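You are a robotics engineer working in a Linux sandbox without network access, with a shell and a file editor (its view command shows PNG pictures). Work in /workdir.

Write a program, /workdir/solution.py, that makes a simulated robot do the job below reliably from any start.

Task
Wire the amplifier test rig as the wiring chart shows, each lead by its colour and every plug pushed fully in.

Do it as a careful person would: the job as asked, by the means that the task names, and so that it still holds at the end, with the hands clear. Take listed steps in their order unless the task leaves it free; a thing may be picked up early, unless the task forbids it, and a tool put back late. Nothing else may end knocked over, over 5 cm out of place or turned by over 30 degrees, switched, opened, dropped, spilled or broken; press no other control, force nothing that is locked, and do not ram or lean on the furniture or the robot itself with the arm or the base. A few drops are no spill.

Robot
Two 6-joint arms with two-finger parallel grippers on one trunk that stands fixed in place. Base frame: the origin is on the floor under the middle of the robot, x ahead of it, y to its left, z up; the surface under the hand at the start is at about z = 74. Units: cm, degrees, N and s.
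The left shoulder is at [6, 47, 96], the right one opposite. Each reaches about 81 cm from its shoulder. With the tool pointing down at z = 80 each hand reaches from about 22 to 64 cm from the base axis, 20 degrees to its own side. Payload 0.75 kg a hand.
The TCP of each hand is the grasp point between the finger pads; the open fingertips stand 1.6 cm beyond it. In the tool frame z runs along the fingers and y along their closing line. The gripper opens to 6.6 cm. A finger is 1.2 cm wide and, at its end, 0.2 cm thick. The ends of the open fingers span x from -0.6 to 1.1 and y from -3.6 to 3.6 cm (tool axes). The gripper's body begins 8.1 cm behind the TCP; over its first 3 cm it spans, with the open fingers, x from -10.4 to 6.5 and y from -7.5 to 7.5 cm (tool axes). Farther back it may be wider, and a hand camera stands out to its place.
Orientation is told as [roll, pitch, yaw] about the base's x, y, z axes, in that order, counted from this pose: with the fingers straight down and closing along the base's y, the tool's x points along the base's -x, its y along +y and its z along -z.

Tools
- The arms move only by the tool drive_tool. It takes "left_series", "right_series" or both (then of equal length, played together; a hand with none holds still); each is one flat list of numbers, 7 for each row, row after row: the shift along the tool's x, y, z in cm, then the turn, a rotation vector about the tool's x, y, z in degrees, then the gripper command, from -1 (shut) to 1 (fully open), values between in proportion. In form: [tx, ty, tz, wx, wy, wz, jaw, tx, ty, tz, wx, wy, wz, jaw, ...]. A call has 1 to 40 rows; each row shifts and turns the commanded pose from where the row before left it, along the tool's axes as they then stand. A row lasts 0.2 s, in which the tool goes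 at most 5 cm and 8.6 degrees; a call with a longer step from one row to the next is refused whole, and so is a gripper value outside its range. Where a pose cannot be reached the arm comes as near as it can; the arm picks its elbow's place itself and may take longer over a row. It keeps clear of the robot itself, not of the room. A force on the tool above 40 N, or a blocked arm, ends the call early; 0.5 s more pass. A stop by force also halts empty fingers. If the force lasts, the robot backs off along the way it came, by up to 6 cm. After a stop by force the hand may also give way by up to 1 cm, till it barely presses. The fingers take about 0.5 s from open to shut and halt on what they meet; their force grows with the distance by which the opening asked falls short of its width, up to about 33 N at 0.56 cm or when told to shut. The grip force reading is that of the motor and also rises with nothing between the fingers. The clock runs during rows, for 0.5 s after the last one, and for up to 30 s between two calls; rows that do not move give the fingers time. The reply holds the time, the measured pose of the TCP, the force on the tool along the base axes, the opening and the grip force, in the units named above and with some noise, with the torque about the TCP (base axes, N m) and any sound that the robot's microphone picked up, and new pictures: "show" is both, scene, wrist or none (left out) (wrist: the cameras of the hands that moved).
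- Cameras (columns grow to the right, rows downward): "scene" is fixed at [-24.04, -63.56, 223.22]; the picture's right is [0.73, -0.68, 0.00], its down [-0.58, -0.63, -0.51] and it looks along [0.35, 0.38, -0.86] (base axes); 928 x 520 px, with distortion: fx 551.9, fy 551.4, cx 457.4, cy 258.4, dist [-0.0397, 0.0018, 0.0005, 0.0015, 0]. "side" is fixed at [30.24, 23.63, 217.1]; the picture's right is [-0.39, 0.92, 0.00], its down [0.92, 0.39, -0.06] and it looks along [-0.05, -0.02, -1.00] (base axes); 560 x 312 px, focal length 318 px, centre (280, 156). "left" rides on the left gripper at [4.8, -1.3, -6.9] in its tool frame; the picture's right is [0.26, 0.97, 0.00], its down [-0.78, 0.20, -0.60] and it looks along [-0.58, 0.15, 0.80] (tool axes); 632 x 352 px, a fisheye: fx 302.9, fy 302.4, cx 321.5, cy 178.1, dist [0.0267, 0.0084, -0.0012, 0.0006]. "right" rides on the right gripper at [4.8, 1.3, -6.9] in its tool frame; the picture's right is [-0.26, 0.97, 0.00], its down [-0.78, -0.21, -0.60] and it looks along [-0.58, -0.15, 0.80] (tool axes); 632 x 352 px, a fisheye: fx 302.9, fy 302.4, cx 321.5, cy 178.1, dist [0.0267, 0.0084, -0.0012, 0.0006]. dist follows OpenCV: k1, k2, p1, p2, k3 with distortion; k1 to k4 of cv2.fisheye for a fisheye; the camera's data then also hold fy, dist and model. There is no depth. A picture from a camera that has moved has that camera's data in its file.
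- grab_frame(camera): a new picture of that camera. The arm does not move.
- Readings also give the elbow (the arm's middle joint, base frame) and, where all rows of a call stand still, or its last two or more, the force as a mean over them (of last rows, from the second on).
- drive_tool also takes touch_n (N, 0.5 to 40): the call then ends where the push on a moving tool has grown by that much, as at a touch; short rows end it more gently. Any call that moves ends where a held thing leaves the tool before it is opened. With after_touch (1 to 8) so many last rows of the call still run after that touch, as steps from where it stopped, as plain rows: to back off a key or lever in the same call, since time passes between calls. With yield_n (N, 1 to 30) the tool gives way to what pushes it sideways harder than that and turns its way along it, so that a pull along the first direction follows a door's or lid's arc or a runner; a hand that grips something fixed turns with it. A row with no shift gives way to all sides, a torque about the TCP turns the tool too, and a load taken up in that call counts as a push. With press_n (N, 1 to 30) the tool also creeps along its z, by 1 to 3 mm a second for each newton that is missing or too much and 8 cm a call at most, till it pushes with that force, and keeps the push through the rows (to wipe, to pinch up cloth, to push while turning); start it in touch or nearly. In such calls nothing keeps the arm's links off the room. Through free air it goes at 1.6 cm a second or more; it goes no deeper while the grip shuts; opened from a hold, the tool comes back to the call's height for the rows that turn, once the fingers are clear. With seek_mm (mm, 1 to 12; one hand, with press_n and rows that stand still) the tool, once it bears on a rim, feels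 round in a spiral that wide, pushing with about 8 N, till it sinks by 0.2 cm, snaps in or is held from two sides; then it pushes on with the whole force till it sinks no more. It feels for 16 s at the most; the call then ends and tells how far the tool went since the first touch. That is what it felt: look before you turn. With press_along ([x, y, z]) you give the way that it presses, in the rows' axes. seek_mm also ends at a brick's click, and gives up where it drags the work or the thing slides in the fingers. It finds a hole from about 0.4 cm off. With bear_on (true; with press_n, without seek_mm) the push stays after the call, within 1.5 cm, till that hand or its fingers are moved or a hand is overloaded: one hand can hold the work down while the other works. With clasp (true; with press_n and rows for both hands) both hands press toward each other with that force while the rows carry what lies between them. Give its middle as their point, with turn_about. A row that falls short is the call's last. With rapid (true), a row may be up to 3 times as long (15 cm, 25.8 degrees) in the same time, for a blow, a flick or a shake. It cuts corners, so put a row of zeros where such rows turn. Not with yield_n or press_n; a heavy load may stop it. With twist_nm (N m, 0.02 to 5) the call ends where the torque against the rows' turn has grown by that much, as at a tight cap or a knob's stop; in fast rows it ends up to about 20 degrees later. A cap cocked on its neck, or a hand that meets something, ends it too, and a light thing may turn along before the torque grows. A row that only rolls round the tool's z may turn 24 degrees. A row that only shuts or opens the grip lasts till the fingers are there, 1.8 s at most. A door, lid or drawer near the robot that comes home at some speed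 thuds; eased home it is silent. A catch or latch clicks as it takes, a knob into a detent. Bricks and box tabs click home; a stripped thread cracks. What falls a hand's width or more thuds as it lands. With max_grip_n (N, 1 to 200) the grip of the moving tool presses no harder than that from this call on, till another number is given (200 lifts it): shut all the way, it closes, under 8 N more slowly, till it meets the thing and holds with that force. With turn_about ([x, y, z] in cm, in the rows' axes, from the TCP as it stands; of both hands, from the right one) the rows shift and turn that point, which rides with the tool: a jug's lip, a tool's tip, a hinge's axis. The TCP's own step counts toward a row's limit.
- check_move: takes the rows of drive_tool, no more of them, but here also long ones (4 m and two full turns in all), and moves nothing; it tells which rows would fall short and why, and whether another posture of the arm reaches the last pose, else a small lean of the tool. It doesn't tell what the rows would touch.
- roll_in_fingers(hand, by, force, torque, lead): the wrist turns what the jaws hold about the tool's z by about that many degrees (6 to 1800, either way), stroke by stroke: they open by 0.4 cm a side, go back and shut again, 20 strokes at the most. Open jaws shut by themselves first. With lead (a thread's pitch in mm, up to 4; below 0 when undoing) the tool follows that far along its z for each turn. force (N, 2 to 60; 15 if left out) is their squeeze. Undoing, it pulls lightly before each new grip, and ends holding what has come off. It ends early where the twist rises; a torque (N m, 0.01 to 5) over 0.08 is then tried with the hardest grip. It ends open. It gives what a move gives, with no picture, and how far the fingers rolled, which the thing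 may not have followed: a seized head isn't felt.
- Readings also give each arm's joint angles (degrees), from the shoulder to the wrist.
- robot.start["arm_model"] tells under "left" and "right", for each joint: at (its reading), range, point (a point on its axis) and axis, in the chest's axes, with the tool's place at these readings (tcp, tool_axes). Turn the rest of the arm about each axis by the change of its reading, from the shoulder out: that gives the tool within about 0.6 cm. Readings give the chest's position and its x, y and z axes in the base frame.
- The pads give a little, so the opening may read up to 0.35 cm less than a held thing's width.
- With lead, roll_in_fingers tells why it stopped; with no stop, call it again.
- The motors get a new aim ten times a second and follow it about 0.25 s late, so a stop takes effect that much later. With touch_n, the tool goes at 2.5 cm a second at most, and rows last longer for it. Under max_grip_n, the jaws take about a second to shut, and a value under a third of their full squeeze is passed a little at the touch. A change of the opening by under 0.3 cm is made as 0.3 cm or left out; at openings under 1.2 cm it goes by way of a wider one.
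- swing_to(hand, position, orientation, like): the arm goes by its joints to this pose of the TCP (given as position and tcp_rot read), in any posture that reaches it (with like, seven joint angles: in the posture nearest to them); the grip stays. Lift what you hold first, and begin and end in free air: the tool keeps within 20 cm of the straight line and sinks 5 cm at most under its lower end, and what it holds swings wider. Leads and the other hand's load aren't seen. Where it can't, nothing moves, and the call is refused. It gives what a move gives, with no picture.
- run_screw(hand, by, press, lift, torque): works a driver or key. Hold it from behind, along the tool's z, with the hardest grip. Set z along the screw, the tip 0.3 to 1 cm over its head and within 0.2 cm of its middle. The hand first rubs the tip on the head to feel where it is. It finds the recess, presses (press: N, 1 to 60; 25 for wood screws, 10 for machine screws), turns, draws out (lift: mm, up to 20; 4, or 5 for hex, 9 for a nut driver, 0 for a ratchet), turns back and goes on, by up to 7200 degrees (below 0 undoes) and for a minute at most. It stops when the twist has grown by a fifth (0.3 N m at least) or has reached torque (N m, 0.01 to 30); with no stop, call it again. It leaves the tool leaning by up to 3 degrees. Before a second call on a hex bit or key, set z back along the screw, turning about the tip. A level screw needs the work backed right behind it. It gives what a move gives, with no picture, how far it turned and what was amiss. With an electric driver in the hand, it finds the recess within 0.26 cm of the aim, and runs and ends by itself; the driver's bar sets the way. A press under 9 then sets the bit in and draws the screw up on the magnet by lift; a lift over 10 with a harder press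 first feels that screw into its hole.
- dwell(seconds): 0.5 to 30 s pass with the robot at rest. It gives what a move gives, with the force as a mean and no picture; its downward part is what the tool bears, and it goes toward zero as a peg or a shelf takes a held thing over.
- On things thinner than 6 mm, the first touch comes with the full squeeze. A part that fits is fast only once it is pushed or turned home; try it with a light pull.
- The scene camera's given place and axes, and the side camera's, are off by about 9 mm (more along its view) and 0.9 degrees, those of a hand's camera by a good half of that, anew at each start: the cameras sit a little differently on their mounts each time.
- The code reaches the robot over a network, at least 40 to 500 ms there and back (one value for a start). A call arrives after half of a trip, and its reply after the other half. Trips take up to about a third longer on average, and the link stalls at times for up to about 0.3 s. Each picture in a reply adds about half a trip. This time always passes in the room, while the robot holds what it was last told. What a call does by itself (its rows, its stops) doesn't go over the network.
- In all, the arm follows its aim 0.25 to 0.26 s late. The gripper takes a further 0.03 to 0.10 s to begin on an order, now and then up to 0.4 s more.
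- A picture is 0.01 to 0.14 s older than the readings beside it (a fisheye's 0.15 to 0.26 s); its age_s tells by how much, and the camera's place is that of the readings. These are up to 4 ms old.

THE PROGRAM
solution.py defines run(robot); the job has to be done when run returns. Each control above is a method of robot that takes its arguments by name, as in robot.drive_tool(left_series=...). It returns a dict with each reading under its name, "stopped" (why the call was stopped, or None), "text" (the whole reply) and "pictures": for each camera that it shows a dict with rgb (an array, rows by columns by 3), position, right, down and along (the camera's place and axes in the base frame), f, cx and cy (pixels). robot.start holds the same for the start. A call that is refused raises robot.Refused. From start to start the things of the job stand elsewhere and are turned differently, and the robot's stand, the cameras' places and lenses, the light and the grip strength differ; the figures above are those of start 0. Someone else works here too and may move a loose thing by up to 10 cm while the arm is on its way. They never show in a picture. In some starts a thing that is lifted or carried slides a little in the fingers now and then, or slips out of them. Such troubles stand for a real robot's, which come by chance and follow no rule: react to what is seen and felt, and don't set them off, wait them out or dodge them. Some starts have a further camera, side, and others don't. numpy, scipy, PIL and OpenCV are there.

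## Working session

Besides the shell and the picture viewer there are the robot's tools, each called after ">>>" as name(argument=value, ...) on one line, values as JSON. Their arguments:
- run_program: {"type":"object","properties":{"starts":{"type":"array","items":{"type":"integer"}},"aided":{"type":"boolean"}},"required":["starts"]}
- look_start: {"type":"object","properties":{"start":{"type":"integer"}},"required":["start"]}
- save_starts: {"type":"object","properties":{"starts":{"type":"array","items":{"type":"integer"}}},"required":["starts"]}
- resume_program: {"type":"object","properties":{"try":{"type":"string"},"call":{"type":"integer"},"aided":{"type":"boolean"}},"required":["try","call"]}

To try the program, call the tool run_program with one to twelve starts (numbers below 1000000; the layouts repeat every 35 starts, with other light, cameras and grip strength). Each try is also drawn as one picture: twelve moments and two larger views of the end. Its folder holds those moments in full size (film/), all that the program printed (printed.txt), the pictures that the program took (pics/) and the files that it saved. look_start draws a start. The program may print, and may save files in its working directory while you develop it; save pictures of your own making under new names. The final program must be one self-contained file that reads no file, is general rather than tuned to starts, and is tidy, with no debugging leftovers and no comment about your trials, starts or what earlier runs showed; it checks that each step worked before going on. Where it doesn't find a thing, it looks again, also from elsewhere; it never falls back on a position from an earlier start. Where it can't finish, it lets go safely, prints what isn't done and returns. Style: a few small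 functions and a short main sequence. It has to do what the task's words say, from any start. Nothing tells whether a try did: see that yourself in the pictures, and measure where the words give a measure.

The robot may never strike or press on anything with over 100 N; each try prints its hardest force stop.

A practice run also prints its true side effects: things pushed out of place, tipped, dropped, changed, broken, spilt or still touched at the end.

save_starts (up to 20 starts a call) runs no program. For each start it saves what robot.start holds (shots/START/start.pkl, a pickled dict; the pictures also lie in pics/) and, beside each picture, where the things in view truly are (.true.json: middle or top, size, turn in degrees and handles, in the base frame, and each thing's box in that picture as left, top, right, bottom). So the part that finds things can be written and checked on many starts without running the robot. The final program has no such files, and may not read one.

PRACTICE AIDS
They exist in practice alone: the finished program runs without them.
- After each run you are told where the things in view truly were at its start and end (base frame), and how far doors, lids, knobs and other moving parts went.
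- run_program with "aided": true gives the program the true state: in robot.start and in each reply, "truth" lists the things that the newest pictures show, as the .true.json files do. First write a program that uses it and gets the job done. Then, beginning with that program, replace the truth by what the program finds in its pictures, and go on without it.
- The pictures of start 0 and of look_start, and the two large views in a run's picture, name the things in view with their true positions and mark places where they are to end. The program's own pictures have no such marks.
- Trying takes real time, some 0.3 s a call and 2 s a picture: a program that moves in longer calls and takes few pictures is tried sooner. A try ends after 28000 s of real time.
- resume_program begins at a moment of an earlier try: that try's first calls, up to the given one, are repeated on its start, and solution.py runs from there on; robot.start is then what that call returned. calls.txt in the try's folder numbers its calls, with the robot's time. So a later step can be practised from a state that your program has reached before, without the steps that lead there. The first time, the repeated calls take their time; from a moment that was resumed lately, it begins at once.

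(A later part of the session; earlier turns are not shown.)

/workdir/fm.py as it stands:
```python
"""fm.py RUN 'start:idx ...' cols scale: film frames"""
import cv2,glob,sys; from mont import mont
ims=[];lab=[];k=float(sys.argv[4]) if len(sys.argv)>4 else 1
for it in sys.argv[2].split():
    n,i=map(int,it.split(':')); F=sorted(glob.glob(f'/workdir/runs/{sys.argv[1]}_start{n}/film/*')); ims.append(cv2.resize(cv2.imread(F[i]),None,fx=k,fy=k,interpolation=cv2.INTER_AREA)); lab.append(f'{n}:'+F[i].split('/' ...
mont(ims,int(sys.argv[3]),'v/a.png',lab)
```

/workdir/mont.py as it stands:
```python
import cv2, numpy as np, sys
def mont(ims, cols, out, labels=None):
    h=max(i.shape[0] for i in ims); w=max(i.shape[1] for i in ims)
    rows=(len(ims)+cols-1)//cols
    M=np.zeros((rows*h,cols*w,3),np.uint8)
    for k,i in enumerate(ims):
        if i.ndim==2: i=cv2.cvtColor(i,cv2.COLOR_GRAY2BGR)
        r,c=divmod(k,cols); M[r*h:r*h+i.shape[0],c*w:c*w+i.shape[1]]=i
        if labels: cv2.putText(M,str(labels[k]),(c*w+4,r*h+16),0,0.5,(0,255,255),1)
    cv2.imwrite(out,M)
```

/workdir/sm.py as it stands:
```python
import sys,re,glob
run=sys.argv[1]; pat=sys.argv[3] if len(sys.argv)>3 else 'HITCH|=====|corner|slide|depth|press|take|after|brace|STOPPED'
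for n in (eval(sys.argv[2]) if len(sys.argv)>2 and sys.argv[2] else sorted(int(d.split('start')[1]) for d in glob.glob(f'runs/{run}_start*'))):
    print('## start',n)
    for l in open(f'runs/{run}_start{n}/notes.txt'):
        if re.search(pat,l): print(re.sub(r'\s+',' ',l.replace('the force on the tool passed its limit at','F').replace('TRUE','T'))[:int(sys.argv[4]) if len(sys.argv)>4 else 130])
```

```bash
cd /workdir; ls runs/042_start25 runs/042_start25/film; ls runs/042_start25/pics | head -8; head -c 1500 runs/042_start25/calls.txt; python sm.py 042 "" "=====|carried" 230 | cut -c1-260
```

```text
runs/042_start25:
calls.txt
film
film.png
log.pkl
notes.txt
pics
printed.txt
solution.py
times.txt

runs/042_start25/film:
00_0s.png
01_55s.png
02_93s.png
03_146s.png
04_230s.png
05_309s.png
06_478s.png
07_595s.png
08_718s.png
09_843s.png
10_986s.png
11_1127s.png
000_left.json
000_left.png
000_right.json
000_right.png
000_scene.json
000_scene.png
000_side.json
000_side.png
1 1.1 s swing_to
2 2.3 s swing_to
3 4.8 s drive_tool
4 8.1 s drive_tool
5 15.4 s drive_tool
6 20.1 s drive_tool
7 23.8 s drive_tool
8 28.0 s drive_tool
9 32.1 s drive_tool
10 35.0 s drive_tool
11 37.6 s drive_tool
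12 39.2 s drive_tool
13 40.6 s drive_tool
14 42.6 s drive_tool
15 44.9 s drive_tool
16 47.4 s drive_tool
17 48.8 s drive_tool
18 50.2 s drive_tool
19 51.3 s swing_to
20 52.5 s swing_to
21 54.9 s drive_tool
22 58.2 s drive_tool
23 60.8 s drive_tool
24 62.4 s drive_tool
25 64.1 s drive_tool
26 66.1 s drive_tool
27 68.1 s drive_tool
28 69.5 s drive_tool
29 70.2 s check_move
30 73.8 s drive_tool
31 75.5 s drive_tool
32 77.2 s drive_tool
33 78.6 s drive_tool
34 80.1 s drive_tool
35 81.6 s drive_tool
36 83.4 s drive_tool
37 85.0 s drive_tool
38 86.5 s drive_tool
39 90.0 s drive_tool
40 92.8 s drive_tool
41 96.4 s drive_tool
42 96.8 s grab_frame
43 100.7 s drive_tool
44 102.6 s drive_tool
45 104.4 s drive_tool
46 106.0 s drive_tool
47 107.5 s drive_tool
48 109.2 s drive_tool
49 110.8 s drive_tool
50 112.4 s drive_tool
51 113.7 s drive_tool
52 115.7 s drive_tool
53 117.0 s drive_tool
54 119.8 s drive_tool
55 121.4 s drive_tool
56 123.6 s drive_tool
57 125.7 s drive_tool
58 127.1 s drive_tool
59 128.7 s drive_tool
60 130.3 s drive_tool
61 132.0 s drive_tool
62 133.6 s drive_tool
63 134.8 s drive_tool
64 137.0 s drive_tool
65 138.3 s drive_tool
66 140.2 s drive_tool
67 141.9 s drive_tool
68 143.4 s drive_tool
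69 144.8 s drive_tool
70 146.5 s drive_tool
71 148.9 s drive_tool
7## start 0
27 t65 ===== yellow COM 15 [25.42 75.4 74.55] -66.19 T d[-0.32 0.01 0.05] yaw0 tilt90 
41 t90 carried THINGS b(36,60,75) b(40,60,75) b(36,28,84) b(32,55,75) b(29,59,75) b(33,59,75) j(36,-61,75) j(40,-60,75) b(24,-48,75) b(28,-48,75) 
60 t122 ===== yellow DC + 15 [30.89 46.59 74.55] 71.03 T d[0.35 0.07 0.05] yaw-0 tilt90 
91 t174 ===== red supply + 15 [39.94 61.76 74.55] -77.00 T d[-0.26 -0.07 0.05] yaw-1 tilt90 
103 t193 carried THINGS b(38,56,75) b(36,41,84) b(39,21,78) b(39,14,78) b(29,59,75) b(33,59,75) j(36,-61,75) j(40,-60,75) b(24,-48,75) b(28,-48,75) 
122 t226 ===== red 10A 15 [32.56 45.93 74.55] 61.64 T d[0.3 0.15 0.05] yaw0 tilt90 
150 t274 ===== black supply - 15 [29.17 60.31 74.55] -91.25 T d[-0.13 -0.13 0.05] yaw-1 tilt90 
163 t294 carried THINGS b(39,25,78) b(39,34,78) b(39,21,78) b(39,14,78) b(36,45,84) b(32,54,75) j(36,-61,75) j(40,-60,75) b(24,-48,75) b(28,-48,75) 
236 t434 ===== black DC - 15 [20.84 22.79 74.55] -89.87 T d[-0.02 17.05 3.75] yaw90 tilt90 
246 t434 ===== black DC - 60 [20.84 22.79 74.55] -89.87 T d[-0.02 17.05 3.75] yaw90 tilt90 
282 t478 ===== black DC - 15 [20.87 22.84 74.55] -91.85 T d[-0.35 16.78 3.75] yaw92 tilt90 
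292 t478 ===== black DC - 60 [20.87 22.84 74.55] -91.85 T d[-0.35 16.78 3.75] yaw92 tilt90 
317 t499 ===== black DC - 15 [20.87 22.9 74.55] -93.23 T d[-0.69 16.82 3.75] yaw93 tilt90 
327 t499 ===== black DC - 15 [20.87 14.08 74.55] 101.21 T d[ -5.55 -16.2 3.75] yaw-102 tilt90 
336 t499 ===== black DC - 60 [20.87 22.9 74.55] -93.23 T d[-0.69 16.82 3.75] yaw93 tilt90 
364 t522 ===== black DC - 60 [20.87 14.08 74.55] 101.21 T d[ -5.55 -16.2 3.75] yaw-102 tilt90 
404 t574 ===== black DC - 15 [20.86 23.19 74.55] -93.78 T d[-0.57 16.85 3.75] yaw94 tilt90 
414 t574 ===== black DC - 60 [20.86 23.19 74.55] -93.78 T d[-0.57 16.85 3.75] yaw94 tilt90 
439 t595 ===== black DC - 15 [20.86 22.9 74.55] -92.64 T d[-0.53 16.82 3.75] yaw93 tilt90 
449 t595 ===== black DC - 60 [20.86 22.9 74.55] -92.64 T d[-0.53 16.82 3.75] yaw93 tilt90 
## start 6
26 t60 ===== yellow COM 15 [25.4 61.62 74.55] -117.06 T d[-0.17 -0.2 0.05] yaw-1 tilt90 
41 t84 carried THINGS b(28,53,75) b(32,54,75) b(31,50,75) b(34,24,84) b(35,63,75) b(38,62,75) j(21,-65,75) j(25,-65,75) b(29,-62,75) b(33,-62,75) 
73 t135 ===== yellow DC + 15 [29.84 47.13 74.55] 81.29 T d[0.14 0.03 0.05] yaw-0 tilt90 
106 t189 ===== red supply + 15 [27.32 54.16 74.55] -60.69 T d[-0.23 -0.07 0.05] yaw-0 tilt90 
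120 t207 carried THINGS b(35,36,84) b(36,51,75) b(38,9,78) b(38,16,78) b(35,63,75) b(38,62,75) j(21,-65,75) j(25,-65,75) b(29,-62,75) b(33,-62,75) 
183 t311 ===== red 10A 15 [34.49 47.84 74.55] 50.63 T d[0.16 0.14 0.05] yaw-2 tilt90 
211 t355 ===== black supply - 15 [35.53 64.71 74.55] -112.27 T d[-0.08 -0.11 0.05] yaw0 tilt90 
224 t376 carried THINGS b(37,30,78) b(37,21,78) b(36,9,78) b(36,16,78) b(34,41,84) b(41,61,75) j(21,-65,75) j(25,-65,75) b(29,-62,75) b(33,-62,75) 
260 t434 ===== black DC - 15 [36.7 55.42 74.55] 45.93 T d[0.15 0.17 0.05] yaw-1 tilt90 
297 t496 ===== green OUT 15 [ 21.91 -66.76 74.55] 98.85 T d[-0.19 0.47 0.05] yaw0 tilt90 
312 t521 carried THINGS b(38,30,78) b(37,20,78) b(37,9,78) b(37,16,78) b(38,34,78) b(36,6,78) j(32,-22,84) j(26,-43,75) b(29,-62,75) b(33,-62,75) 
338 t563 ===== green IN 15 [ 24.71 -32.71 74.55] -55.64 T d[-0.21 -0.22 0.05] yaw1 tilt90 
424 t704 ===== blue speaker + 15 [ 29.33 -63.09 74.55] 78.18 T d[-0.3 0.33 0.05] yaw-0 tilt90 
437 t722 carried THINGS b(37,30,78) b(36,20,78) b(36,9,78) b(36,16,78) b(37,34,78) b(36,6,78) j(35,-15,78) j(36,1,78) b(31,-32,84) b(34,-62,75) 
478 t786 ===== blue SPK + 15 [ 29.75 -47.44 74.55] -58.84 T d[ 0.09 -0.35 0.05] yaw-0 tilt90 
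517 t850 ===== white speaker - 15 [ 37.04 -60.71 74.55] 94.82 T d[34.14 -0.58 3.75] yaw-97 tilt90 
530 t870 carried THINGS b(36,30,78) b(36,21,78) b(35,9,78) b(36,17,78) b(36,34,78) b(35,6,78) j(35,-15,78) j(35,1,78) b(35,-25,78) b(35,-3,78) 
556 t911 ===== white SPK - 15 [ 34.5 -49.55 74.55] -42.86 T d[-18.52 18.07 3.75] yaw42 tilt90 
## start 7
26 t59 ===== yellow COM 15 [22.92 61.84 74.55] -64.37 T d[-0.21 0.35 0.05] yaw0 tilt90 
44 t82 carried THINGS b(25,44,75) b(29,44,75) b(29,39,75) b(34,13,83) b(38,54,75) b(41,52,75) j(21,-68,75) j(25,-68,75) b(29,-67,75) b(33,-67,75) 
68 t120 ===== yellow DC + 15 [27.49 35.87 74.55] 90.98 T d[ 0.37 -0.44 0.05] yaw0 tilt90 
103 t176 ===== red supply + 15 [24.58 45.68 74.55] -90.27 T d[-0.27 0.23 0.05] yaw0 tilt90 
119 t195 carried THINGS b(34,26,84) b(28,41,75) b(37,-1,78) b(37,6,78) b(38,54,75) b(41,52,75) j(21,-68,75) j(25,-68,75) b(29,-67,75) b(33,-67,75) 
137 t223 ===== red 10A 15 [24.61 38.12 74.55] 100.94 T d[ 0.29 -0.39 0.05] yaw0 tilt90 
169 t268 ===== black supply - 15 [38.99 55.65 74.55] -125.03 T d[-0.3 -0.06 0.05] yaw0 tilt90 
182 t289 carried THINGS b(37,19,78) b(37,10,78) b(37,-1,78) b(37,6,78) b(34,30,84) b(42,51,75) j(21,-68,75) j(25,-68,75) b(29,-67,75) b(33,-67,75) 
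208 t330 ===== black DC - 15 [37.03 44.92 74.55] 42.33 T d[0.55 0.04 0.05] yaw-0 tilt90 
243 t390 ===== green OUT 15 [ 24.61 -70.38 74.55] 86.63 T d[ 0.16 -0.48 0.05] yaw-1 tilt90 
257 t412 carried THINGS b(36,19,78) b(36,10,78) b(36,-2,78) b(36,6,78) b(36,24,78) b(36,-5,78) j(29,-59,75) j(34,-32,84) b(29,-67,75) b(33,-67,75) 
275 t440 ===== green IN 15 [ 26.23 -56.09 74.55] -85.31 T d[-0.28 0.65 0.05] yaw0 tilt90 
305 t489 ===== blue speaker + 15 [ 28.79 -69.02 74.55] 87.28 T d[ 0.3 -0.51 0.05] yaw-0 tilt90 
318 t508 carried THINGS b(36,19,78) b(36,10,78) b(36,-2,78) b(36,6,78) b(36,24,78) b(36,-5,78) j(36,-9,78) j(36,-25,78) b(33,-42,84) b(35,-66,75) 
336 t537 ===== blue SPK + 15 [ 31.14 -58.11 74.55] -55.59 T d[0.25 0.64 0.05] yaw1 tilt90 
368 t586 ===== white speaker - 15 [ 36.1 -72.22 74.55] 90.96 T d[ 0.26 -0.53 0.05] yaw-1 tilt90 
380 t605 carried THINGS b(36,19,78) b(36,10,78) b(36,-2,78) b(36,6,78) b(36,24,78) b(36,-5,78) j(36,-9,78) j(36,-25,78) b(36,-36,78) b(36,-14,78) 
398 t634 ===== white SPK - 15 [ 33.87 -60.17 74.55] -47.76 T d[-18.24 18.25 3.75] yaw48 tilt90 
## start 8
26 t64 ===== yellow COM 15 [25.23 66.4 74.55] -112.69 T d[ 0.37 -0.67 0.05] yaw-0 tilt90 
41 t91 carried THINGS b(25,57,75) b(28,55,75) b(27,49,75) b(33,23,83) b(35,69,75) b(39,68,75) j(24,-55,75) b(28,-56,75) b(32,-56,75) b(36,-64,75) 
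64 t131 ===== yellow DC + 15 [27.21 46.24 74.55] 91.49 T d[0.03 0.77 0.05] yaw-0 tilt90 
94 t184 ===== red supply + 15 [26.74 58.39 74.55] -123.96 T d[ 0.54 -0.55 0.05] yaw-0 tilt90 
108 t207 carried THINGS b(33,37,84) b(26,49,75) b(36,9,78) b(36,16,78) b(36,51,75) b(41,68,75) j(24,-55,75) b(28,-56,75) b(32,-56,75) b(36,-64,75) 
285 t548 ===== black supply - 15 [39.91 67.33 74.55] 30.74 T d[-0.59 0.21 0.05] yaw-1 tilt90 
298 t571 carried THINGS b(35,9,78) b(35,16,78) b(29,40,75) b(32,40,84) j(24,-55,75) b(28,-56,75) b(32,-56,75) b(36,-64,75) b(39,-64,75) 
## start 10
27 t68 ===== yellow COM 15 [27.48 53.82 74.55] -68.63 T d[-0.27 -0.66 0.05] yaw-0 tilt90 
41 t93 carried THINGS b(41,55,75) b(44,53,75) b(35,24,83) b(33,49,75) b(40,68,75) b(43,69,75) j(26,-60,75) j(30,-60,75) b(34,-61,75) b(38,-60,75) 
59 t126 ===== yellow DC + 15 [32.78 41.33 74.55] 64.06 T d[-0.15 0.53 0.05] yaw-0 tilt90 
89 t181 ===== red supply + 15 [43.09 56.19 74.55] -122.38 T d[ 0.33 -0.68 0.05] yaw-3 tilt90 
102 t204 carried THINGS b(36,36,84) b(44,47,75) b(39,17,78) b(39,9,78) b(40,68,75) b(43,69,75) j(26,-60,75) j(30,-60,75) b(34,-61,75) b(38,-60,75) 
171 t332 ===== red 10A 15 [46.7 44.54 74.55] -73.12 T d[-0.21 -0.58 0.05] yaw-2 tilt90 
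173 t338 ===== red 10A 60 [46.7 44.54 74.55] -73.12 T d[-0.21 -0.58 0.05] yaw-2 tilt90 
178 t348 ===== red 10A 15 [46.81 44.45 74.55] -74.98 T d[-0.31 -0.61 0.05] yaw-0 tilt90 
180 t353 ===== red 10A 60 [46.81 44.45 74.55] -74.98 T d[-0.31 -0.61 0.05] yaw-0 tilt90 
185 t363 ===== red 10A 15 [46.65 43.87 74.55] -65.90 T d[-0.89 -0.44 0.05] yaw-9 tilt90 
187 t369 ===== red 10A 60 [46.65 43.87 74.55] -65.90 T d[-0.89 -0.44 0.05] yaw-9 tilt90 
193 t381 ===== red 10A 15 [46.65 44.54 74.55] -73.61 T d[-0.19 -0.51 0.05] yaw-1 tilt90 
195 t387 ===== red 10A 60 [46.65 44.54 74.55] -73.61 T d[-0.19 -0.51 0.05] yaw-1 tilt90 
201 t400 ===== red 10A 15 [46.63 44.31 74.55] -71.38 T d[-0.42 -0.48 0.05] yaw-4 tilt90 
203 t406 ===== red 10A 60 [46.63 44.31 74.55] -71.38 T d[-0.42 -0.48 0.05] yaw-4 tilt90 
218 t435 ===== red 10A 15 [46.78 44.05 74.55] -72.48 T d[-0.71 -0.52 0.05] yaw-3 tilt90 
220 t440 ===== red 10A 60 [46.78 44.05 74.55] -72.48 T d[-0.71 -0.52 0.05] yaw-3 tilt90 
225 t450 ===== red 10A 15 [46.8 44.3 74.55] -73.33 T d[-0.47 -0.59 0.05] yaw-2 tilt90 
227 t456 ===== red 10A 60 [46.8 44.3 74.55] -73.33 T d[-0.47 -0.59 0.05] yaw-2 tilt90 
234 t472 ===== red 10A 15 [46.68 44.48 74.55] -75.05 T d[-0.25 -0.48 0.05] yaw0 tilt90 
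236 t477 ===== red 10A 60 [46.68 44.48 74.55] -75.05 T d[-0.25 -0.48 0.05] yaw0 tilt90 
## start 12
26 t60 ===== yellow COM 15 [23.39 61.46 74.55] -97.19 T d[0.11 0.14 0.05] yaw0 tilt90 
44 t84 carried THINGS b(24,53,75) b(28,51,75) b(28,44,75) b(34,18,83) b(37,58,75) b(41,56,75) b(30,-60,75) b(33,-61,75) b(37,-65,75) b(40,-65,75) 
68 t123 ===== yellow DC + 15 [27.37 41.49 74.55] 93.34 T d[ 0.06 -0.04 0.05] yaw-0 tilt90 
122 t212 ===== red supply + 15 [24.74 54.49 74.55] -113.07 T d[0.14 0.12 0.05] yaw-1 tilt90 
139 t232 carried THINGS b(35,31,84) b(27,49,75) b(37,11,78) b(37,58,75) b(41,56,75) b(30,-60,75) b(33,-61,75) b(37,-65,75) b(40,-65,75) 
157 t261 ===== red 10A 15 [24.9 44.65 74.55] 98.46 T d[-0.11 -0.14 0.05] yaw-0 tilt90 
204 t332 ===== black supply - 15 [38.01 59.98 74.55] -118.19 T d[0.07 0.17 0.05] yaw-1 tilt90 
217 t352 carried THINGS b(37,24,78) b(37,15,78) b(37,11,78) b(34,36,84) b(42,54,75) b(30,-60,75) b(33,-61,75) b(37,-65,75) b(40,-65,75) 
242 t394 ===== black DC - 15 [37.36 49.39 74.55] 40.51 T d[ 0.14 -0.16 0.05] yaw-1 tilt90 
289 t471 ===== green OUT 15 [ 22.89 -69.79 74.55] 107.76 T d[-0.25 0.14 0.05] yaw-1 tilt90 
304 t496 carried THINGS b(37,24,78) b(37,15,78) b(36,3,78) b(36,11,78) b(37,28,78) b(36,0,78) j(32,-28,84) j(27,-53,75) b(32,-61,75) b(37,-65,75) 
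330 t537 ===== green IN 15 [ 27.28 -45.95 74.55] -69.11 T d[0.15 0.05 0.05] yaw1 tilt90 
367 t597 ===== blue speaker + 15 [ 28.83 -61.4 74.55] 57.57 T d[-0.24 0.05 0.05] yaw0 tilt90 
380 t615 carried THINGS b(36,24,78) b(36,15,78) b(36,4,78) b(36,11,78) b(36,29,78) b(35,0,78) j(35,-20,78) b(32,-37,84) b(36,-60,75) b(37,-65,75) 
411 t666 ===== blue SPK + 15 [ 31.36 -52.2 74.55] -51.88 T d[ 0.21 -0.09 0.05] yaw1 tilt90 
443 t718 ===== white speaker - 15 [ 36.7 -66.78 74.55] 90.18 T d[-0.17 0.09 0.05] yaw-0 tilt90 
455 t737 carried THINGS b(36,24,78) b(36,15,78) b(36,4,78) b(36,11,78) b(36,29,78) b(35,0,78) j(35,-20,78) b(35,-31,78) b(35,-8,78) b(32,-41,84) 
473 t767 ===== white SPK - 15 [ 33.91 -54.61 74.55] -45.62 T d[ 0.15 -0.19 0.05] yaw2 tilt90 
## start 13
27 t67 ===== yellow COM 15 [24.21 57.07 74.55] -67.95 T d[-0.18 0.21 0.05] yaw-0 tilt90 
45 t93 carried THINGS b(36,51,75) b(40,50,75) b(35,18,84) b(35,37,75) b(45,59,75) b(48,59,75) j(28,-64,75) j(32,-63,75) b(33,-70,75) b(37,-70,75) 
72 t141 ===== yellow DC + 15 [33.33 33.71 74.55] 54.07 T d[ 0.34 -0.17 0.05] yaw-0 tilt90 
110 t207 ===== red supply + 15 [36.43 52.4 74.55] -101.15 T d[-0.22 -0.03 0.05] yaw-2 tilt90 
123 t229 carried THINGS b(35,31,84) b(42,49,75) b(38,11,78) b(38,3,78) b(45,59,75) b(48,59,75) j(28,-64,75) j(32,-63,75) b(33,-70,75) b(37,-70,75) 
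141 t262 ===== red 10A 15 [37.03 43.71 74.55] 40.87 T d[0.35 0.03 0.05] yaw-1 tilt90 
171 t314 ===== black supply - 15 [44.51 60.44 74.55] -88.89 T d[-0.11 0.16 0.05] yaw-0 tilt90 
183 t335 carried THINGS b(38,24,78) b(38,15,78) b(38,11,78) b(38,3,78) b(36,35,85) b(49,59,75) j(28,-64,75) j(32,-63,75) b(33,-70,75) b(37,-70,75) 
206 t377 ===== black DC - 15 [39.88 48.78 74.55] 35.64 T d[0.42 0.07 0.05] yaw-1 tilt90 
250 t456 ===== green OUT 15 [ 28.36 -65.57 74.55] 108.39 T d[-0.02 -0.09 0.05] yaw-0 tilt90 
265 t483 carried THINGS b(38,24,78) b(38,15,78) b(38,11,78) b(38,3,78) b(38,28,78) b(38,0,78) j(35,-27,84) j(30,-53,75) b(33,-70,75) b(37,-70,75) 
290 t528 ===== green IN 15 [ 27.61 -43.59 74.55] -55.00 T d[-0.08 0.28 0.05] yaw0 tilt90 
327 t593 ===== blue speaker + 15 [ 32.73 -71.39 74.55] 79.16 T d[ 0.18 -0.01 0.05] yaw-0 tilt90 
339 t614 carried THINGS b(37,24,78) b(37,15,78) b(37,11,78) b(37,3,78) b(37,28,78) b(37,0,78) j(37,-20,78) j(37,-5,78) b(34,-38,84) b(37,-69,75) 
358 t649 ===== blue SPK + 15 [ 34.64 -61.14 74.55] -73.02 T d[-0.06 0.17 0.25] yaw-10 tilt78 
413 t750 ===== white speaker - 15 [ 40.67 -65.81 74.55] 74.13 T d[31.06 12.63 3.75] yaw-74 tilt90 
425 t770 carried THINGS b(37,24,78) b(37,15,78) b(37,11,78) b(37,3,78) b(37,28,78) b(37,0,78) j(37,-20,78) j(37,-4,78) b(38,-31,78) b(37,-9,78) 
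442 t802 ===== white SPK - 15 [ 30.19 -46.01 74.55] -66.57 T d[-12.79 12.76 3.75] yaw67 tilt90 
## start 14
28 t65 ===== yellow COM 15 [30.49 74.66 74.55] -83.82 T d[0.37 0.48 0.05] yaw-0 tilt87 
42 t89 carried THINGS b(35,70,75) b(39,72,75) b(36,33,84) b(32,58,75) b(40,79,75) b(44,78,75) j(34,-46,75) j(38,-45,75) b(25,-41,75) b(29,-43,75) 
60 t118 ===== yellow DC + 15 [32.22 52.81 74.55] 68.40 T d[-0.06 -0.49 0.05] yaw-0 tilt90 
94 t173 ===== red supply + 15 [33.82 71.42 74.55] -55.00 T d[0.65 0.25 0.05] yaw-1 tilt90 
106 t192 carried THINGS b(36,46,83) b(43,71,75) b(39,26,78) b(39,19,78) b(40,79,75) b(44,78,75) j(34,-46,75) j(38,-45,75) b(25,-41,75) b(29,-43,75) 
130 t230 ===== red 10A 15 [36.16 61.43 74.55] 49.20 T d[ 0.06 -0.61 0.05] yaw-1 tilt90 
160 t278 ===== black supply - 15 [40.32 81.32 74.55] -115.43 T d[0.12 0.76 0.05] yaw-1 tilt90 
173 t300 carried THINGS b(40,40,78) b(40,30,78) b(39,26,78) b(39,19,78) b(37,50,84) b(46,76,75) j(34,-46,75) j(38,-45,75) b(25,-41,75) b(29,-43,75) 
275 t471 ===== black DC - 15 [39.02 66.66 74.55] 49.79 T d[ 0.13 -0.61 0.05] yaw-1 tilt90 
318 t544 ===== green OUT 15 [ 35.57 -47.56 74.55] 114.71 T d[-0.26 0.71 0.05] yaw-4 tilt90 
332 t569 carried THINGS b(39,40,78) b(38,31,78) b(38,27,78) b(38,20,78) b(39,45,78) b(37,16,78) j(32,-11,83) j(28,-36,75) b(25,-41,75) b(29,-43,75) 
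356 t609 ===== green IN 15 [ 24.66 -22.78 74.55] -38.08 T d[-0.14 -0.54 0.05] yaw0 tilt90 
396 t676 ===== blue speaker + 15 [ 24.93 -42.48 74.55] 66.80 T d[-0.51 0.35 0.05] yaw-1 tilt90 
409 t694 carried THINGS b(38,41,78) b(38,31,78) b(37,27,78) b(37,20,78) b(38,45,78) b(37,16,78) j(36,-4,78) j(36,12,78) b(32,-20,84) b(34,-38,75) 
432 t733 ===== blue SPK + 15 [ 32.06 -33.6 74.55] -46.27 T d[ 0.06 -0.57 0.05] yaw0 tilt90 
482 t820 ===== white speaker - 15 [ 40.09 -54.67 74.55] 54.48 T d[29.52 25.5 3.75] yaw-54 tilt90 
494 t839 carried THINGS b(37,40,78) b(37,31,78) b(37,27,78) b(38,20,78) b(37,45,78) b(38,16,78) j(38,-4,78) j(37,12,78) b(38,-14,78) b(38,8,78) 
520 t883 ===== white SPK - 15 [ 36.43 -40.64 74.55] -50.97 T d[-21.59 17.34 3.75] yaw51 tilt90 
## start 19
27 t60 ===== yellow COM 15 [27.55 49.92 74.55] -72.30 T d[0.08 0.42 0.05] yaw-1 tilt90 
41 t82 carried THINGS b(37,45,75) b(40,46,75) b(35,13,83) b(32,39,75) b(40,56,75) b(44,56,75) j(35,-66,75) j(39,-65,75) b(34,-74,75) b(38,-74,75) 
68 t124 ===== yellow DC + 15 [31.45 32.07 74.55] 68.68 T d[ 0.24 -0.35 0.05] yaw-1 tilt90 
116 t203 ===== yellow DC + 15 [31.23 25.25 74.55] -11.61 T d[0.23 0.15 0.05] yaw-0 tilt90 
176 t295 ===== red supply + 15 [35.96 46.65 74.55] -70.52 T d[0.21 0.3 0.05] yaw-0 tilt90 
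188 t313 carried THINGS b(33,26,84) b(42,46,75) b(37,-1,78) b(40,56,75) b(44,56,75) j(35,-66,75) j(39,-65,75) b(34,-74,75) b(38,-74,75) b(41,-72,75) 
207 t342 ===== red 10A 15 [35.26 38.61 74.55] 40.55 T d[ 0.5 -0.36 0.05] yaw-1 tilt90 
260 t423 ===== black supply - 15 [39.64 57.52 74.55] -82.43 T d[0.15 0.41 0.05] yaw-2 tilt90 
272 t441 carried THINGS b(40,20,78) b(40,10,78) b(40,6,78) b(39,-1,78) b(37,31,84) b(46,56,75) j(35,-66,75) j(39,-65,75) b(34,-74,75) b(38,-74,75) 
297 t480 ===== black DC - 15 [39.53 46.75 74.55] 46.72 T d[ 0.38 -0.29 0.05] yaw-2 tilt90 
332 t539 ===== green OUT 15 [ 35.87 -67.54 74.55] 101.73 T d[-0.13 0.25 0.05] yaw1 tilt90 
346 t562 carried THINGS b(40,20,78) b(39,10,78) b(39,6,78) b(39,-1,78) b(40,24,78) b(39,-5,78) j(35,-31,84) j(28,-57,75) b(35,-74,75) b(38,-74,75) 
364 t590 ===== green IN 15 [ 24.8 -43.38 74.55] -31.79 T d[-0.02 -0.13 0.05] yaw-0 tilt90 
394 t637 ===== blue speaker + 15 [ 35.45 -75.74 74.55] 90.63 T d[-0.1 0.13 0.05] yaw-1 tilt90 
406 t656 carried THINGS b(40,20,78) b(39,10,78) b(39,6,78) b(39,-1,78) b(40,24,78) b(39,-5,78) j(38,-25,78) j(38,-9,78) b(34,-41,84) b(38,-72,75) 
428 t692 ===== blue SPK + 15 [ 32.2 -56.75 74.55] -57.24 T d[ 0.12 -0.13 0.05] yaw0 tilt90 
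457 t739 ===== white speaker - 15 [ 41.49 -73.63 74.55] 89.06 T d[-0.02 0.22 0.05] yaw-1 tilt90 
469 t758 carried THINGS b(40,20,78) b(39,10,78) b(39,6,78) b(39,-1,78) b(40,24,78) b(39,-5,78) j(38,-25,78) j(38,-9,78) b(38,-35,78) b(38,-13,78) 
500 t807 ===== white SPK - 15 [ 37.12 -59.52 74.55] -46.23 T d[-18.92 17.24 3.75] yaw44 tilt90 
## start 25
28 t70 ===== yellow COM 15 [21.08 71.21 74.55] -77.86 T d[ 0.03 -0.36 0.05] yaw-0 tilt89 
42 t96 carried THINGS b(26,56,75) b(29,58,75) b(34,23,83) b(30,50,75) b(34,54,75) b(38,56,75) b(28,-59,75) b(32,-58,75) b(36,-55,75) b(39,-56,75) 
88 t180 ===== yellow DC + 15 [29.56 41.49 74.55] 68.45 T d[0.08 0.03 0.05] yaw1 tilt90 
119 t237 ===== red supply + 15 [25.08 57.87 74.55] -63.00 T d[ 0.07 -0.12 0.05] yaw1 tilt90 
136 t260 carried THINGS b(36,36,84) b(18,40,75) b(38,9,78) b(34,54,75) b(38,56,75) b(28,-59,75) b(32,-58,75) b(36,-55,75) b(39,-56,75) 
238 t485 ===== black supply - 15 [37.45 57.19 74.55] -74.47 T d[-0.03 -0.11 0.05] yaw-1 tilt90 
250 t506 carried THINGS b(15,37,74) b(37,16,78) b(37,8,78) b(36,50,75) b(34,40,84) b(28,-59,75) b(32,-58,75) b(36,-55,75) b(39,-56,75) 
276 t556 ===== black DC - 15 [32.64 44.37 74.55] 42.63 T d[0.16 0.06 0.05] yaw0 tilt90 
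326 t652 ===== green OUT 15 [ 22.65 -62.13 74.55] 89.61 T d[-0.01 -0.74 0.05] yaw-1 tilt90 
343 t680 carried THINGS b(37,29,78) b(37,16,78) b(36,8,78) b(36,5,78) b(37,33,78) j(27,-48,75) j(32,-23,83) b(28,-59,75) b(32,-58,75) b(39,-56,75) 
368 t727 ===== green IN 15 [ 24.62 -44.74 74.55] -87.90 T d[-0.05 0.81 0.05] yaw1 tilt90 
418 t820 ===== blue speaker + 15 [ 27.84 -60.96 74.55] 106.95 T d[-0.02 -0.69 0.05] yaw0 tilt90 
432 t843 carried THINGS b(36,29,78) b(36,16,78) b(36,8,78) b(36,5,78) b(36,33,78) j(36,0,78) j(36,-16,78) b(32,-32,84) b(33,-55,75) b(36,-55,75) 
468 t910 ===== blue SPK + 15 [ 29.7 -48.38 74.55] -58.14 T d[0.35 0.69 0.05] yaw0 tilt90 
504 t978 ===== white speaker - 15 [ 35.23 -57.15 74.55] 72.24 T d[ 0.27 -0.58 0.05] yaw-0 tilt90 
516 t998 carried THINGS b(36,29,78) b(36,16,78) b(36,8,78) b(36,5,78) b(36,33,78) j(36,0,78) b(36,-26,78) b(36,-4,78) b(32,-37,84) b(41,-56,75) 
541 t1044 ===== white SPK - 15 [ 34.33 -49.24 74.55] -39.55 T d[-13.09 15.72 3.75] yaw40 tilt90 
## start 33
28 t66 ===== yellow COM 15 [36.04 68.76 74.55] -112.00 T d[ 0.38 -1.12 0.05] yaw-1 tilt90 
42 t91 carried THINGS b(33,79,75) b(36,80,75) b(36,32,84) b(32,58,75) b(46,78,75) b(50,76,75) j(28,-46,75) j(32,-46,75) b(34,-53,75) b(37,-51,75) 
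## start 34
26 t61 ===== yellow COM 15 [25.6 72.77 74.55] -91.03 T d[-0.19 0.03 0.05] yaw0 tilt90 
40 t85 carried THINGS b(32,56,75) b(36,54,75) b(28,51,75) b(34,24,83) b(34,67,75) b(37,68,75) b(23,-56,75) b(27,-55,75) b(31,-61,75) b(34,-60,75) 
59 t116 ===== yellow DC + 15 [26.56 46.36 74.55] 85.19 T d[ 0.31 -0.17 0.05] yaw-0 tilt90 
132 t234 ===== red supply + 15 [32.97 57.1 74.55] -111.32 T d[-0.11 -0.08 0.05] yaw-1 tilt90 
145 t255 carried THINGS b(34,36,84) b(38,53,75) b(37,9,78) b(37,16,78) b(34,67,75) b(37,68,75) b(23,-56,75) b(27,-55,75) b(31,-61,75) b(34,-60,75) 
162 t284 ===== red 10A 15 [34.68 49.02 74.55] 42.32 T d[0.37 0.07 0.05] yaw-0 tilt90 
191 t331 ===== black supply - 15 [32.94 68.63 74.55] -75.19 T d[-0.13 0.15 0.05] yaw0 tilt90 
203 t349 carried THINGS b(37,30,78) b(37,20,78) b(37,9,78) b(37,16,78) b(34,41,84) b(40,68,75) b(23,-56,75) b(27,-55,75) b(31,-61,75) b(34,-60,75) 
250 t427 ===== black DC - 15 [34.29 56.63 74.55] 53.99 T d[0.32 0. 0.05] yaw0 tilt90 
284 t486 ===== green OUT 15 [ 18.39 -64.8 74.55] 80.76 T d[-0.01 -0.14 0.05] yaw-1 tilt90 
293 t486 ===== green OUT 60 [ 18.39 -64.8 74.55] 80.76 T d[-0.01 -0.14 0.05] yaw-1 tilt90 
333 t532 ===== green OUT 15 [ 29.38 -35.39 74.55] 76.55 T d[ 0.13 -0.19 0.05] yaw0 tilt90 
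347 t555 carried THINGS b(37,29,78) b(37,20,78) b(37,9,78) b(37,16,78) b(38,34,78) b(37,5,78) j(28,-48,75) j(33,-22,83) b(27,-55,75) 
371 t596 ===== green IN 15 [ 26.72 -44.97 74.55] -94.41 T d[-0.04 0.32 0.05] yaw0 tilt90 
407 t657 ===== blue speaker + 15 [ 23.03 -57.85 74.55] 101.41 T d[ 0.01 -0.12 0.05] yaw-0 tilt90 
424 t678 carried THINGS b(37,29,78) b(37,20,78) b(37,9,78) b(37,16,78) b(37,34,78) b(36,5,78) j(36,1,78) j(36,-15,78) b(33,-32,84) b(26,-53,75) 
448 t718 ===== blue SPK + 15 [ 22.12 -48.63 74.55] -89.68 T d[0.02 0.17 0.05] yaw1 tilt90 
493 t789 ===== white speaker - 15 [ 31.4 -62.94 74.55] 115.80 T d[ 0.12 -0.13 0.05] yaw0 tilt90 
507 t811 carried THINGS b(35,30,78) b(35,20,78) b(35,9,78) b(35,16,78) b(35,34,78) b(35,6,78) j(35,-15,78) b(35,-25,78) b(35,-3,78) b(32,-36,84) 
532 t852 ===== white SPK - 15 [ 31.68 -50.3 74.55] -51.30 T d[-16.23 15.98 3.75] yaw52 tilt90 
```

```bash
cd /workdir; python - <<'E'
import cv2,glob
for n in (0,8,10,25):
    F=sorted(glob.glob(f'runs/042_start{n}/film/*')); print(n,[f.split('/')[-1][:-4] for f in F], cv2.imread(F[0]).shape)
E
python fm.py 042 "10:0 10:4 10:5 10:6 8:4 8:5" 2 1
```

```text
0 ['00_0s', '01_30s', '02_65s', '03_90s', '04_121s', '05_150s', '06_205s', '07_257s', '08_346s', '09_432s', '10_564s', '11_616s'] (400, 640, 3)
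8 ['00_0s', '01_44s', '02_76s', '03_110s', '04_154s', '05_207s', '06_259s', '07_358s', '08_498s', '09_601s', '10_705s', '11_823s'] (400, 640, 3)
10 ['00_0s', '01_31s', '02_57s', '03_79s', '04_99s', '05_126s', '06_167s', '07_205s', '08_254s', '09_315s', '10_390s', '11_482s'] (400, 640, 3)
25 ['00_0s', '01_55s', '02_93s', '03_146s', '04_230s', '05_309s', '06_478s', '07_595s', '08_718s', '09_843s', '10_986s', '11_1127s'] (400, 640, 3)
```

View /workdir/v/a.png

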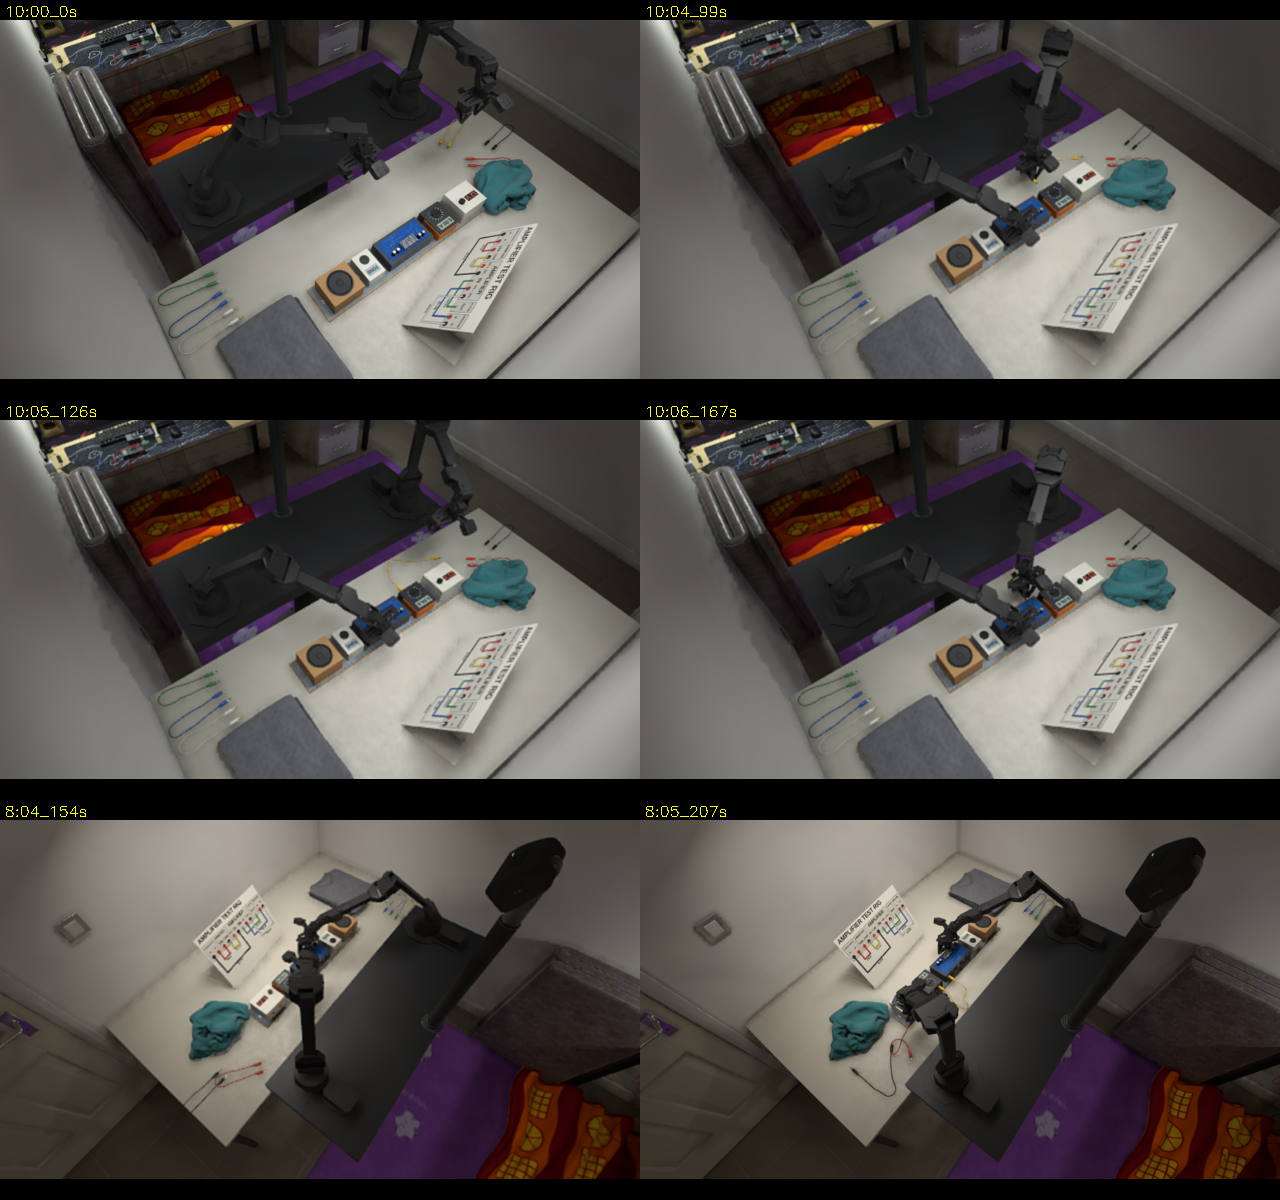

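```bash
cd /workdir; python - <<'E'
import cv2,glob
from mont import mont
ims=[];lab=[]
for n,i,box in [(10,k,(330,40,590,260)) for k in (0,2,3,6,7,8,9,10)]+[(8,k,(130,120,390,340)) for k in (5,6,7,8,9,10,11)]:
    F=sorted(glob.glob(f'runs/042_start{n}/film/*')); a=cv2.imread(F[i])[box[1]:box[3],box[0]:box[2]]
    a=np=cv2.resize(a,None,fx=1.3,fy=1.3,interpolation=cv2.INTER_CUBIC); ims.append(cv2.convertScaleAbs(a,alpha=1.3)); lab.append(f'{n}:'+F[i].split('/')[-1][:-4])
mont(ims,4,'v/a.png',lab)
E
python sm.py 042 "[10]" "HITCH|=====|slide|shoved|depth|press|brace|STOPPED|behind|after" 150 | sed -n 18,75p
```

```text
80 t164 press 24 False [0.08 0. 0. ] F [-22. 6. 4.] [13. 3. 16.] [11.91 -3.07 6.19] 
81 t165 press 30 False [ 0.19 0.03 -0.03] F [-28. 9. 4.] [14. 3. 15.] [11.92 -3.08 6.19] 
82 t167 press 35 True [ 0.56 0.01 -0.02] F [-23. -0. 3.] [14. 4. 15.] [11.93 -3.08 6.18] 
86 t175 after DC + [40.19 2.62 74. ] -0.27 T d[-0.42 0.02 0.06] yaw0 tilt91 
86 t175 slide miss [0.58 0.25] 2.62 
88 t180 brace 30.29 [ 0.51 -0.07 -0.31] [10. 1. 17.] [65. 22. 32.] 
89 t181 ===== red supply + 15 [43.09 56.19 74.55] -122.38 T d[ 0.33 -0.68 0.05] yaw-3 tilt90 
110 t220 press 18 False [ 0.03 0. -0. ] F [-16. 2. 2.] [13. 3. 16.] [11.83 -3. 6.18] 
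111 t221 depth -3.69 -3.60 False 131.69 [40.23 2.57] -0.25 T d[-0.41 0.05 0.08] yaw1 tilt94 
112 t223 press 24 False [0.08 0.01 0.03] F [-22. 5. 1.] [13. 2. 16.] [11.87 -3.03 6.18] 
113 t225 press 30 False [0.48 0.01 0.16] F [-20. 3. 1.] [14. 3. 15.] [11.93 -3.08 6.17] 
114 t226 press 35 False [ 0.85 -0.01 0.25] F [-21. 3. -2.] [16. 4. 15.] [12.08 -3.16 6.2 ] 
115 t228 press 40 False [ 1.26 -0.02 0.39] F [-24. 6. -6.] [16. 3. 15.] [12.23 -3.28 6.21] 
116 t230 press 45 False [ 1.6 -0.01 0.42] F [-24. 6. -9.] [17. 3. 14.] [12.33 -3.33 6.22] 
118 t233 depth -3.26 -3.11 False 130.66 [40.87 2.56] -1.56 T d[-0.41 0.03 -0.15] yaw0 tilt88 
124 t244 behind (1.95, 0) 0.62 [-1.86 0.01 0.05] [40.86 2.56] -1.60 
124 t244 brace 30.29 [ 0.37 -0.03 -0.28] [15. 2. 15.] [65. 22. 32.] 
125 t246 press 18 False [ 0.07 -0.05 0.01] F [-13. 1. 2.] [18. 4. 13.] [11.74 -3.04 6.21] 
126 t247 press 27 False [ 0.24 -0.12 0.04] F [-21. 3. 1.] [18. 5. 13.] [11.83 -3.1 6.21] 
127 t249 press 34 False [ 0.42 -0.14 0.09] F [-24. 5. -2.] [18. 3. 14.] [11.88 -3.13 6.21] 
128 t250 press 40 False [ 0.76 -0.14 0.12] F [-22. 6. -7.] [18. 3. 14.] [11.99 -3.24 6.21] 
129 t252 press 45 False [ 1.13 -0.1 0.12] F [-22. 6. -8.] [20. 4. 15.] [12.12 -3.3 6.22] 
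135 t263 behind (0, 0) 1.03 [ 0.19 -0.08 0.05] [41.26 2.52] -2.77 
136 t265 press 24 False [ 0.11 -0.01 0. ] F [-20. 2. 0.] [19. 3. 14.] [11.7 -3.02 6.21] 
137 t267 press 30 False [ 0.28 -0.03 0.05] F [-23. 4. -2.] [18. 2. 14.] [11.71 -3.03 6.21] 
138 t268 press 35 False [ 0.48 -0.06 0.05] F [-24. 3. -6.] [20. 3. 14.] [11.79 -3.09 6.21] 
139 t270 press 40 False [ 0.84 -0.04 0.13] F [-23. 5. -8.] [19. 2. 15.] [11.91 -3.17 6.24] 
140 t272 press 45 False [ 1.23 -0.01 0.14] F [-22. 5. -12.] [20. 2. 15.] [12.01 -3.24 6.24] 
142 t275 depth -2.77 -2.81 False 127.01 [41.61 2.49] -3.99 T d[-0.7 0.01 -0.05] yaw0 tilt88 
148 t286 behind (1.95, 0) 0.54 [-1.92 0.08 -0.04] [41.58 2.49] -4.05 
148 t286 brace 30.29 [ 0.28 0.05 -0.28] [18. 1. 15.] [65. 22. 31.] 
149 t288 press 18 False [ 0.08 -0.04 0.03] F [-14. 2. 1.] [20. 3. 13.] [11.66 -2.95 6.21] 
150 t290 press 27 True [ 0.19 -0.1 0.07] F [-22. 4. 0.] [20. 2. 14.] [11.68 -2.95 6.21] 
154 t297 after supply + [41.51 2.46 74. ] -3.78 T d[-0.62 -0.02 0.16] yaw-0 tilt89 
154 t297 slide miss [ 4.05 -0.57] 2.46 
161 t312 shoved [19. 2. -4.] 
164 t317 slide miss [ 0.32 -1.64] 2.51 
170 t331 brace 18.73 [ 0.65 -0.33 0.02] [ 4. -4. 16.] [64. 17. 31.] 
171 t332 ===== red 10A 15 [46.7 44.54 74.55] -73.12 T d[-0.21 -0.58 0.05] yaw-2 tilt90 
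173 t338 HITCH the red plug is not where it was seen @ connect>fetch>look_closely 
173 t338 ===== red 10A 60 [46.7 44.54 74.55] -73.12 T d[-0.21 -0.58 0.05] yaw-2 tilt90 
176 t342 HITCH the red plug is not where it was seen @ connect>fetch>look_closely 
178 t348 ===== red 10A 15 [46.81 44.45 74.55] -74.98 T d[-0.31 -0.61 0.05] yaw-0 tilt90 
180 t353 HITCH the red plug is not where it was seen @ connect>fetch>look_closely 
180 t353 ===== red 10A 60 [46.81 44.45 74.55] -74.98 T d[-0.31 -0.61 0.05] yaw-0 tilt90 
183 t358 HITCH the red plug is not where it was seen @ connect>fetch>look_closely 
185 t363 ===== red 10A 15 [46.65 43.87 74.55] -65.90 T d[-0.89 -0.44 0.05] yaw-9 tilt90 
187 t369 HITCH the red plug is not where it was seen @ connect>fetch>look_closely 
187 t369 ===== red 10A 60 [46.65 43.87 74.55] -65.90 T d[-0.89 -0.44 0.05] yaw-9 tilt90 
190 t373 HITCH the red plug is not where it was seen @ connect>fetch>look_closely 
193 t381 ===== red 10A 15 [46.65 44.54 74.55] -73.61 T d[-0.19 -0.51 0.05] yaw-1 tilt90 
195 t387 HITCH the red plug is not where it was seen @ connect>fetch>look_closely 
195 t387 ===== red 10A 60 [46.65 44.54 74.55] -73.61 T d[-0.19 -0.51 0.05] yaw-1 tilt90 
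198 t391 HITCH the red plug is not where it was seen @ connect>fetch>look_closely 
201 t400 ===== red 10A 15 [46.63 44.31 74.55] -71.38 T d[-0.42 -0.48 0.05] yaw-4 tilt90 
203 t406 HITCH the red plug is not where it was seen @ connect>fetch>look_closely 
203 t406 ===== red 10A 60 [46.63 44.31 74.55] -71.38 T d[-0.42 -0.48 0.05] yaw-4 tilt90 
206 t410 HITCH the red plug is not where it was seen @ connect>fetch>look_closely 
```

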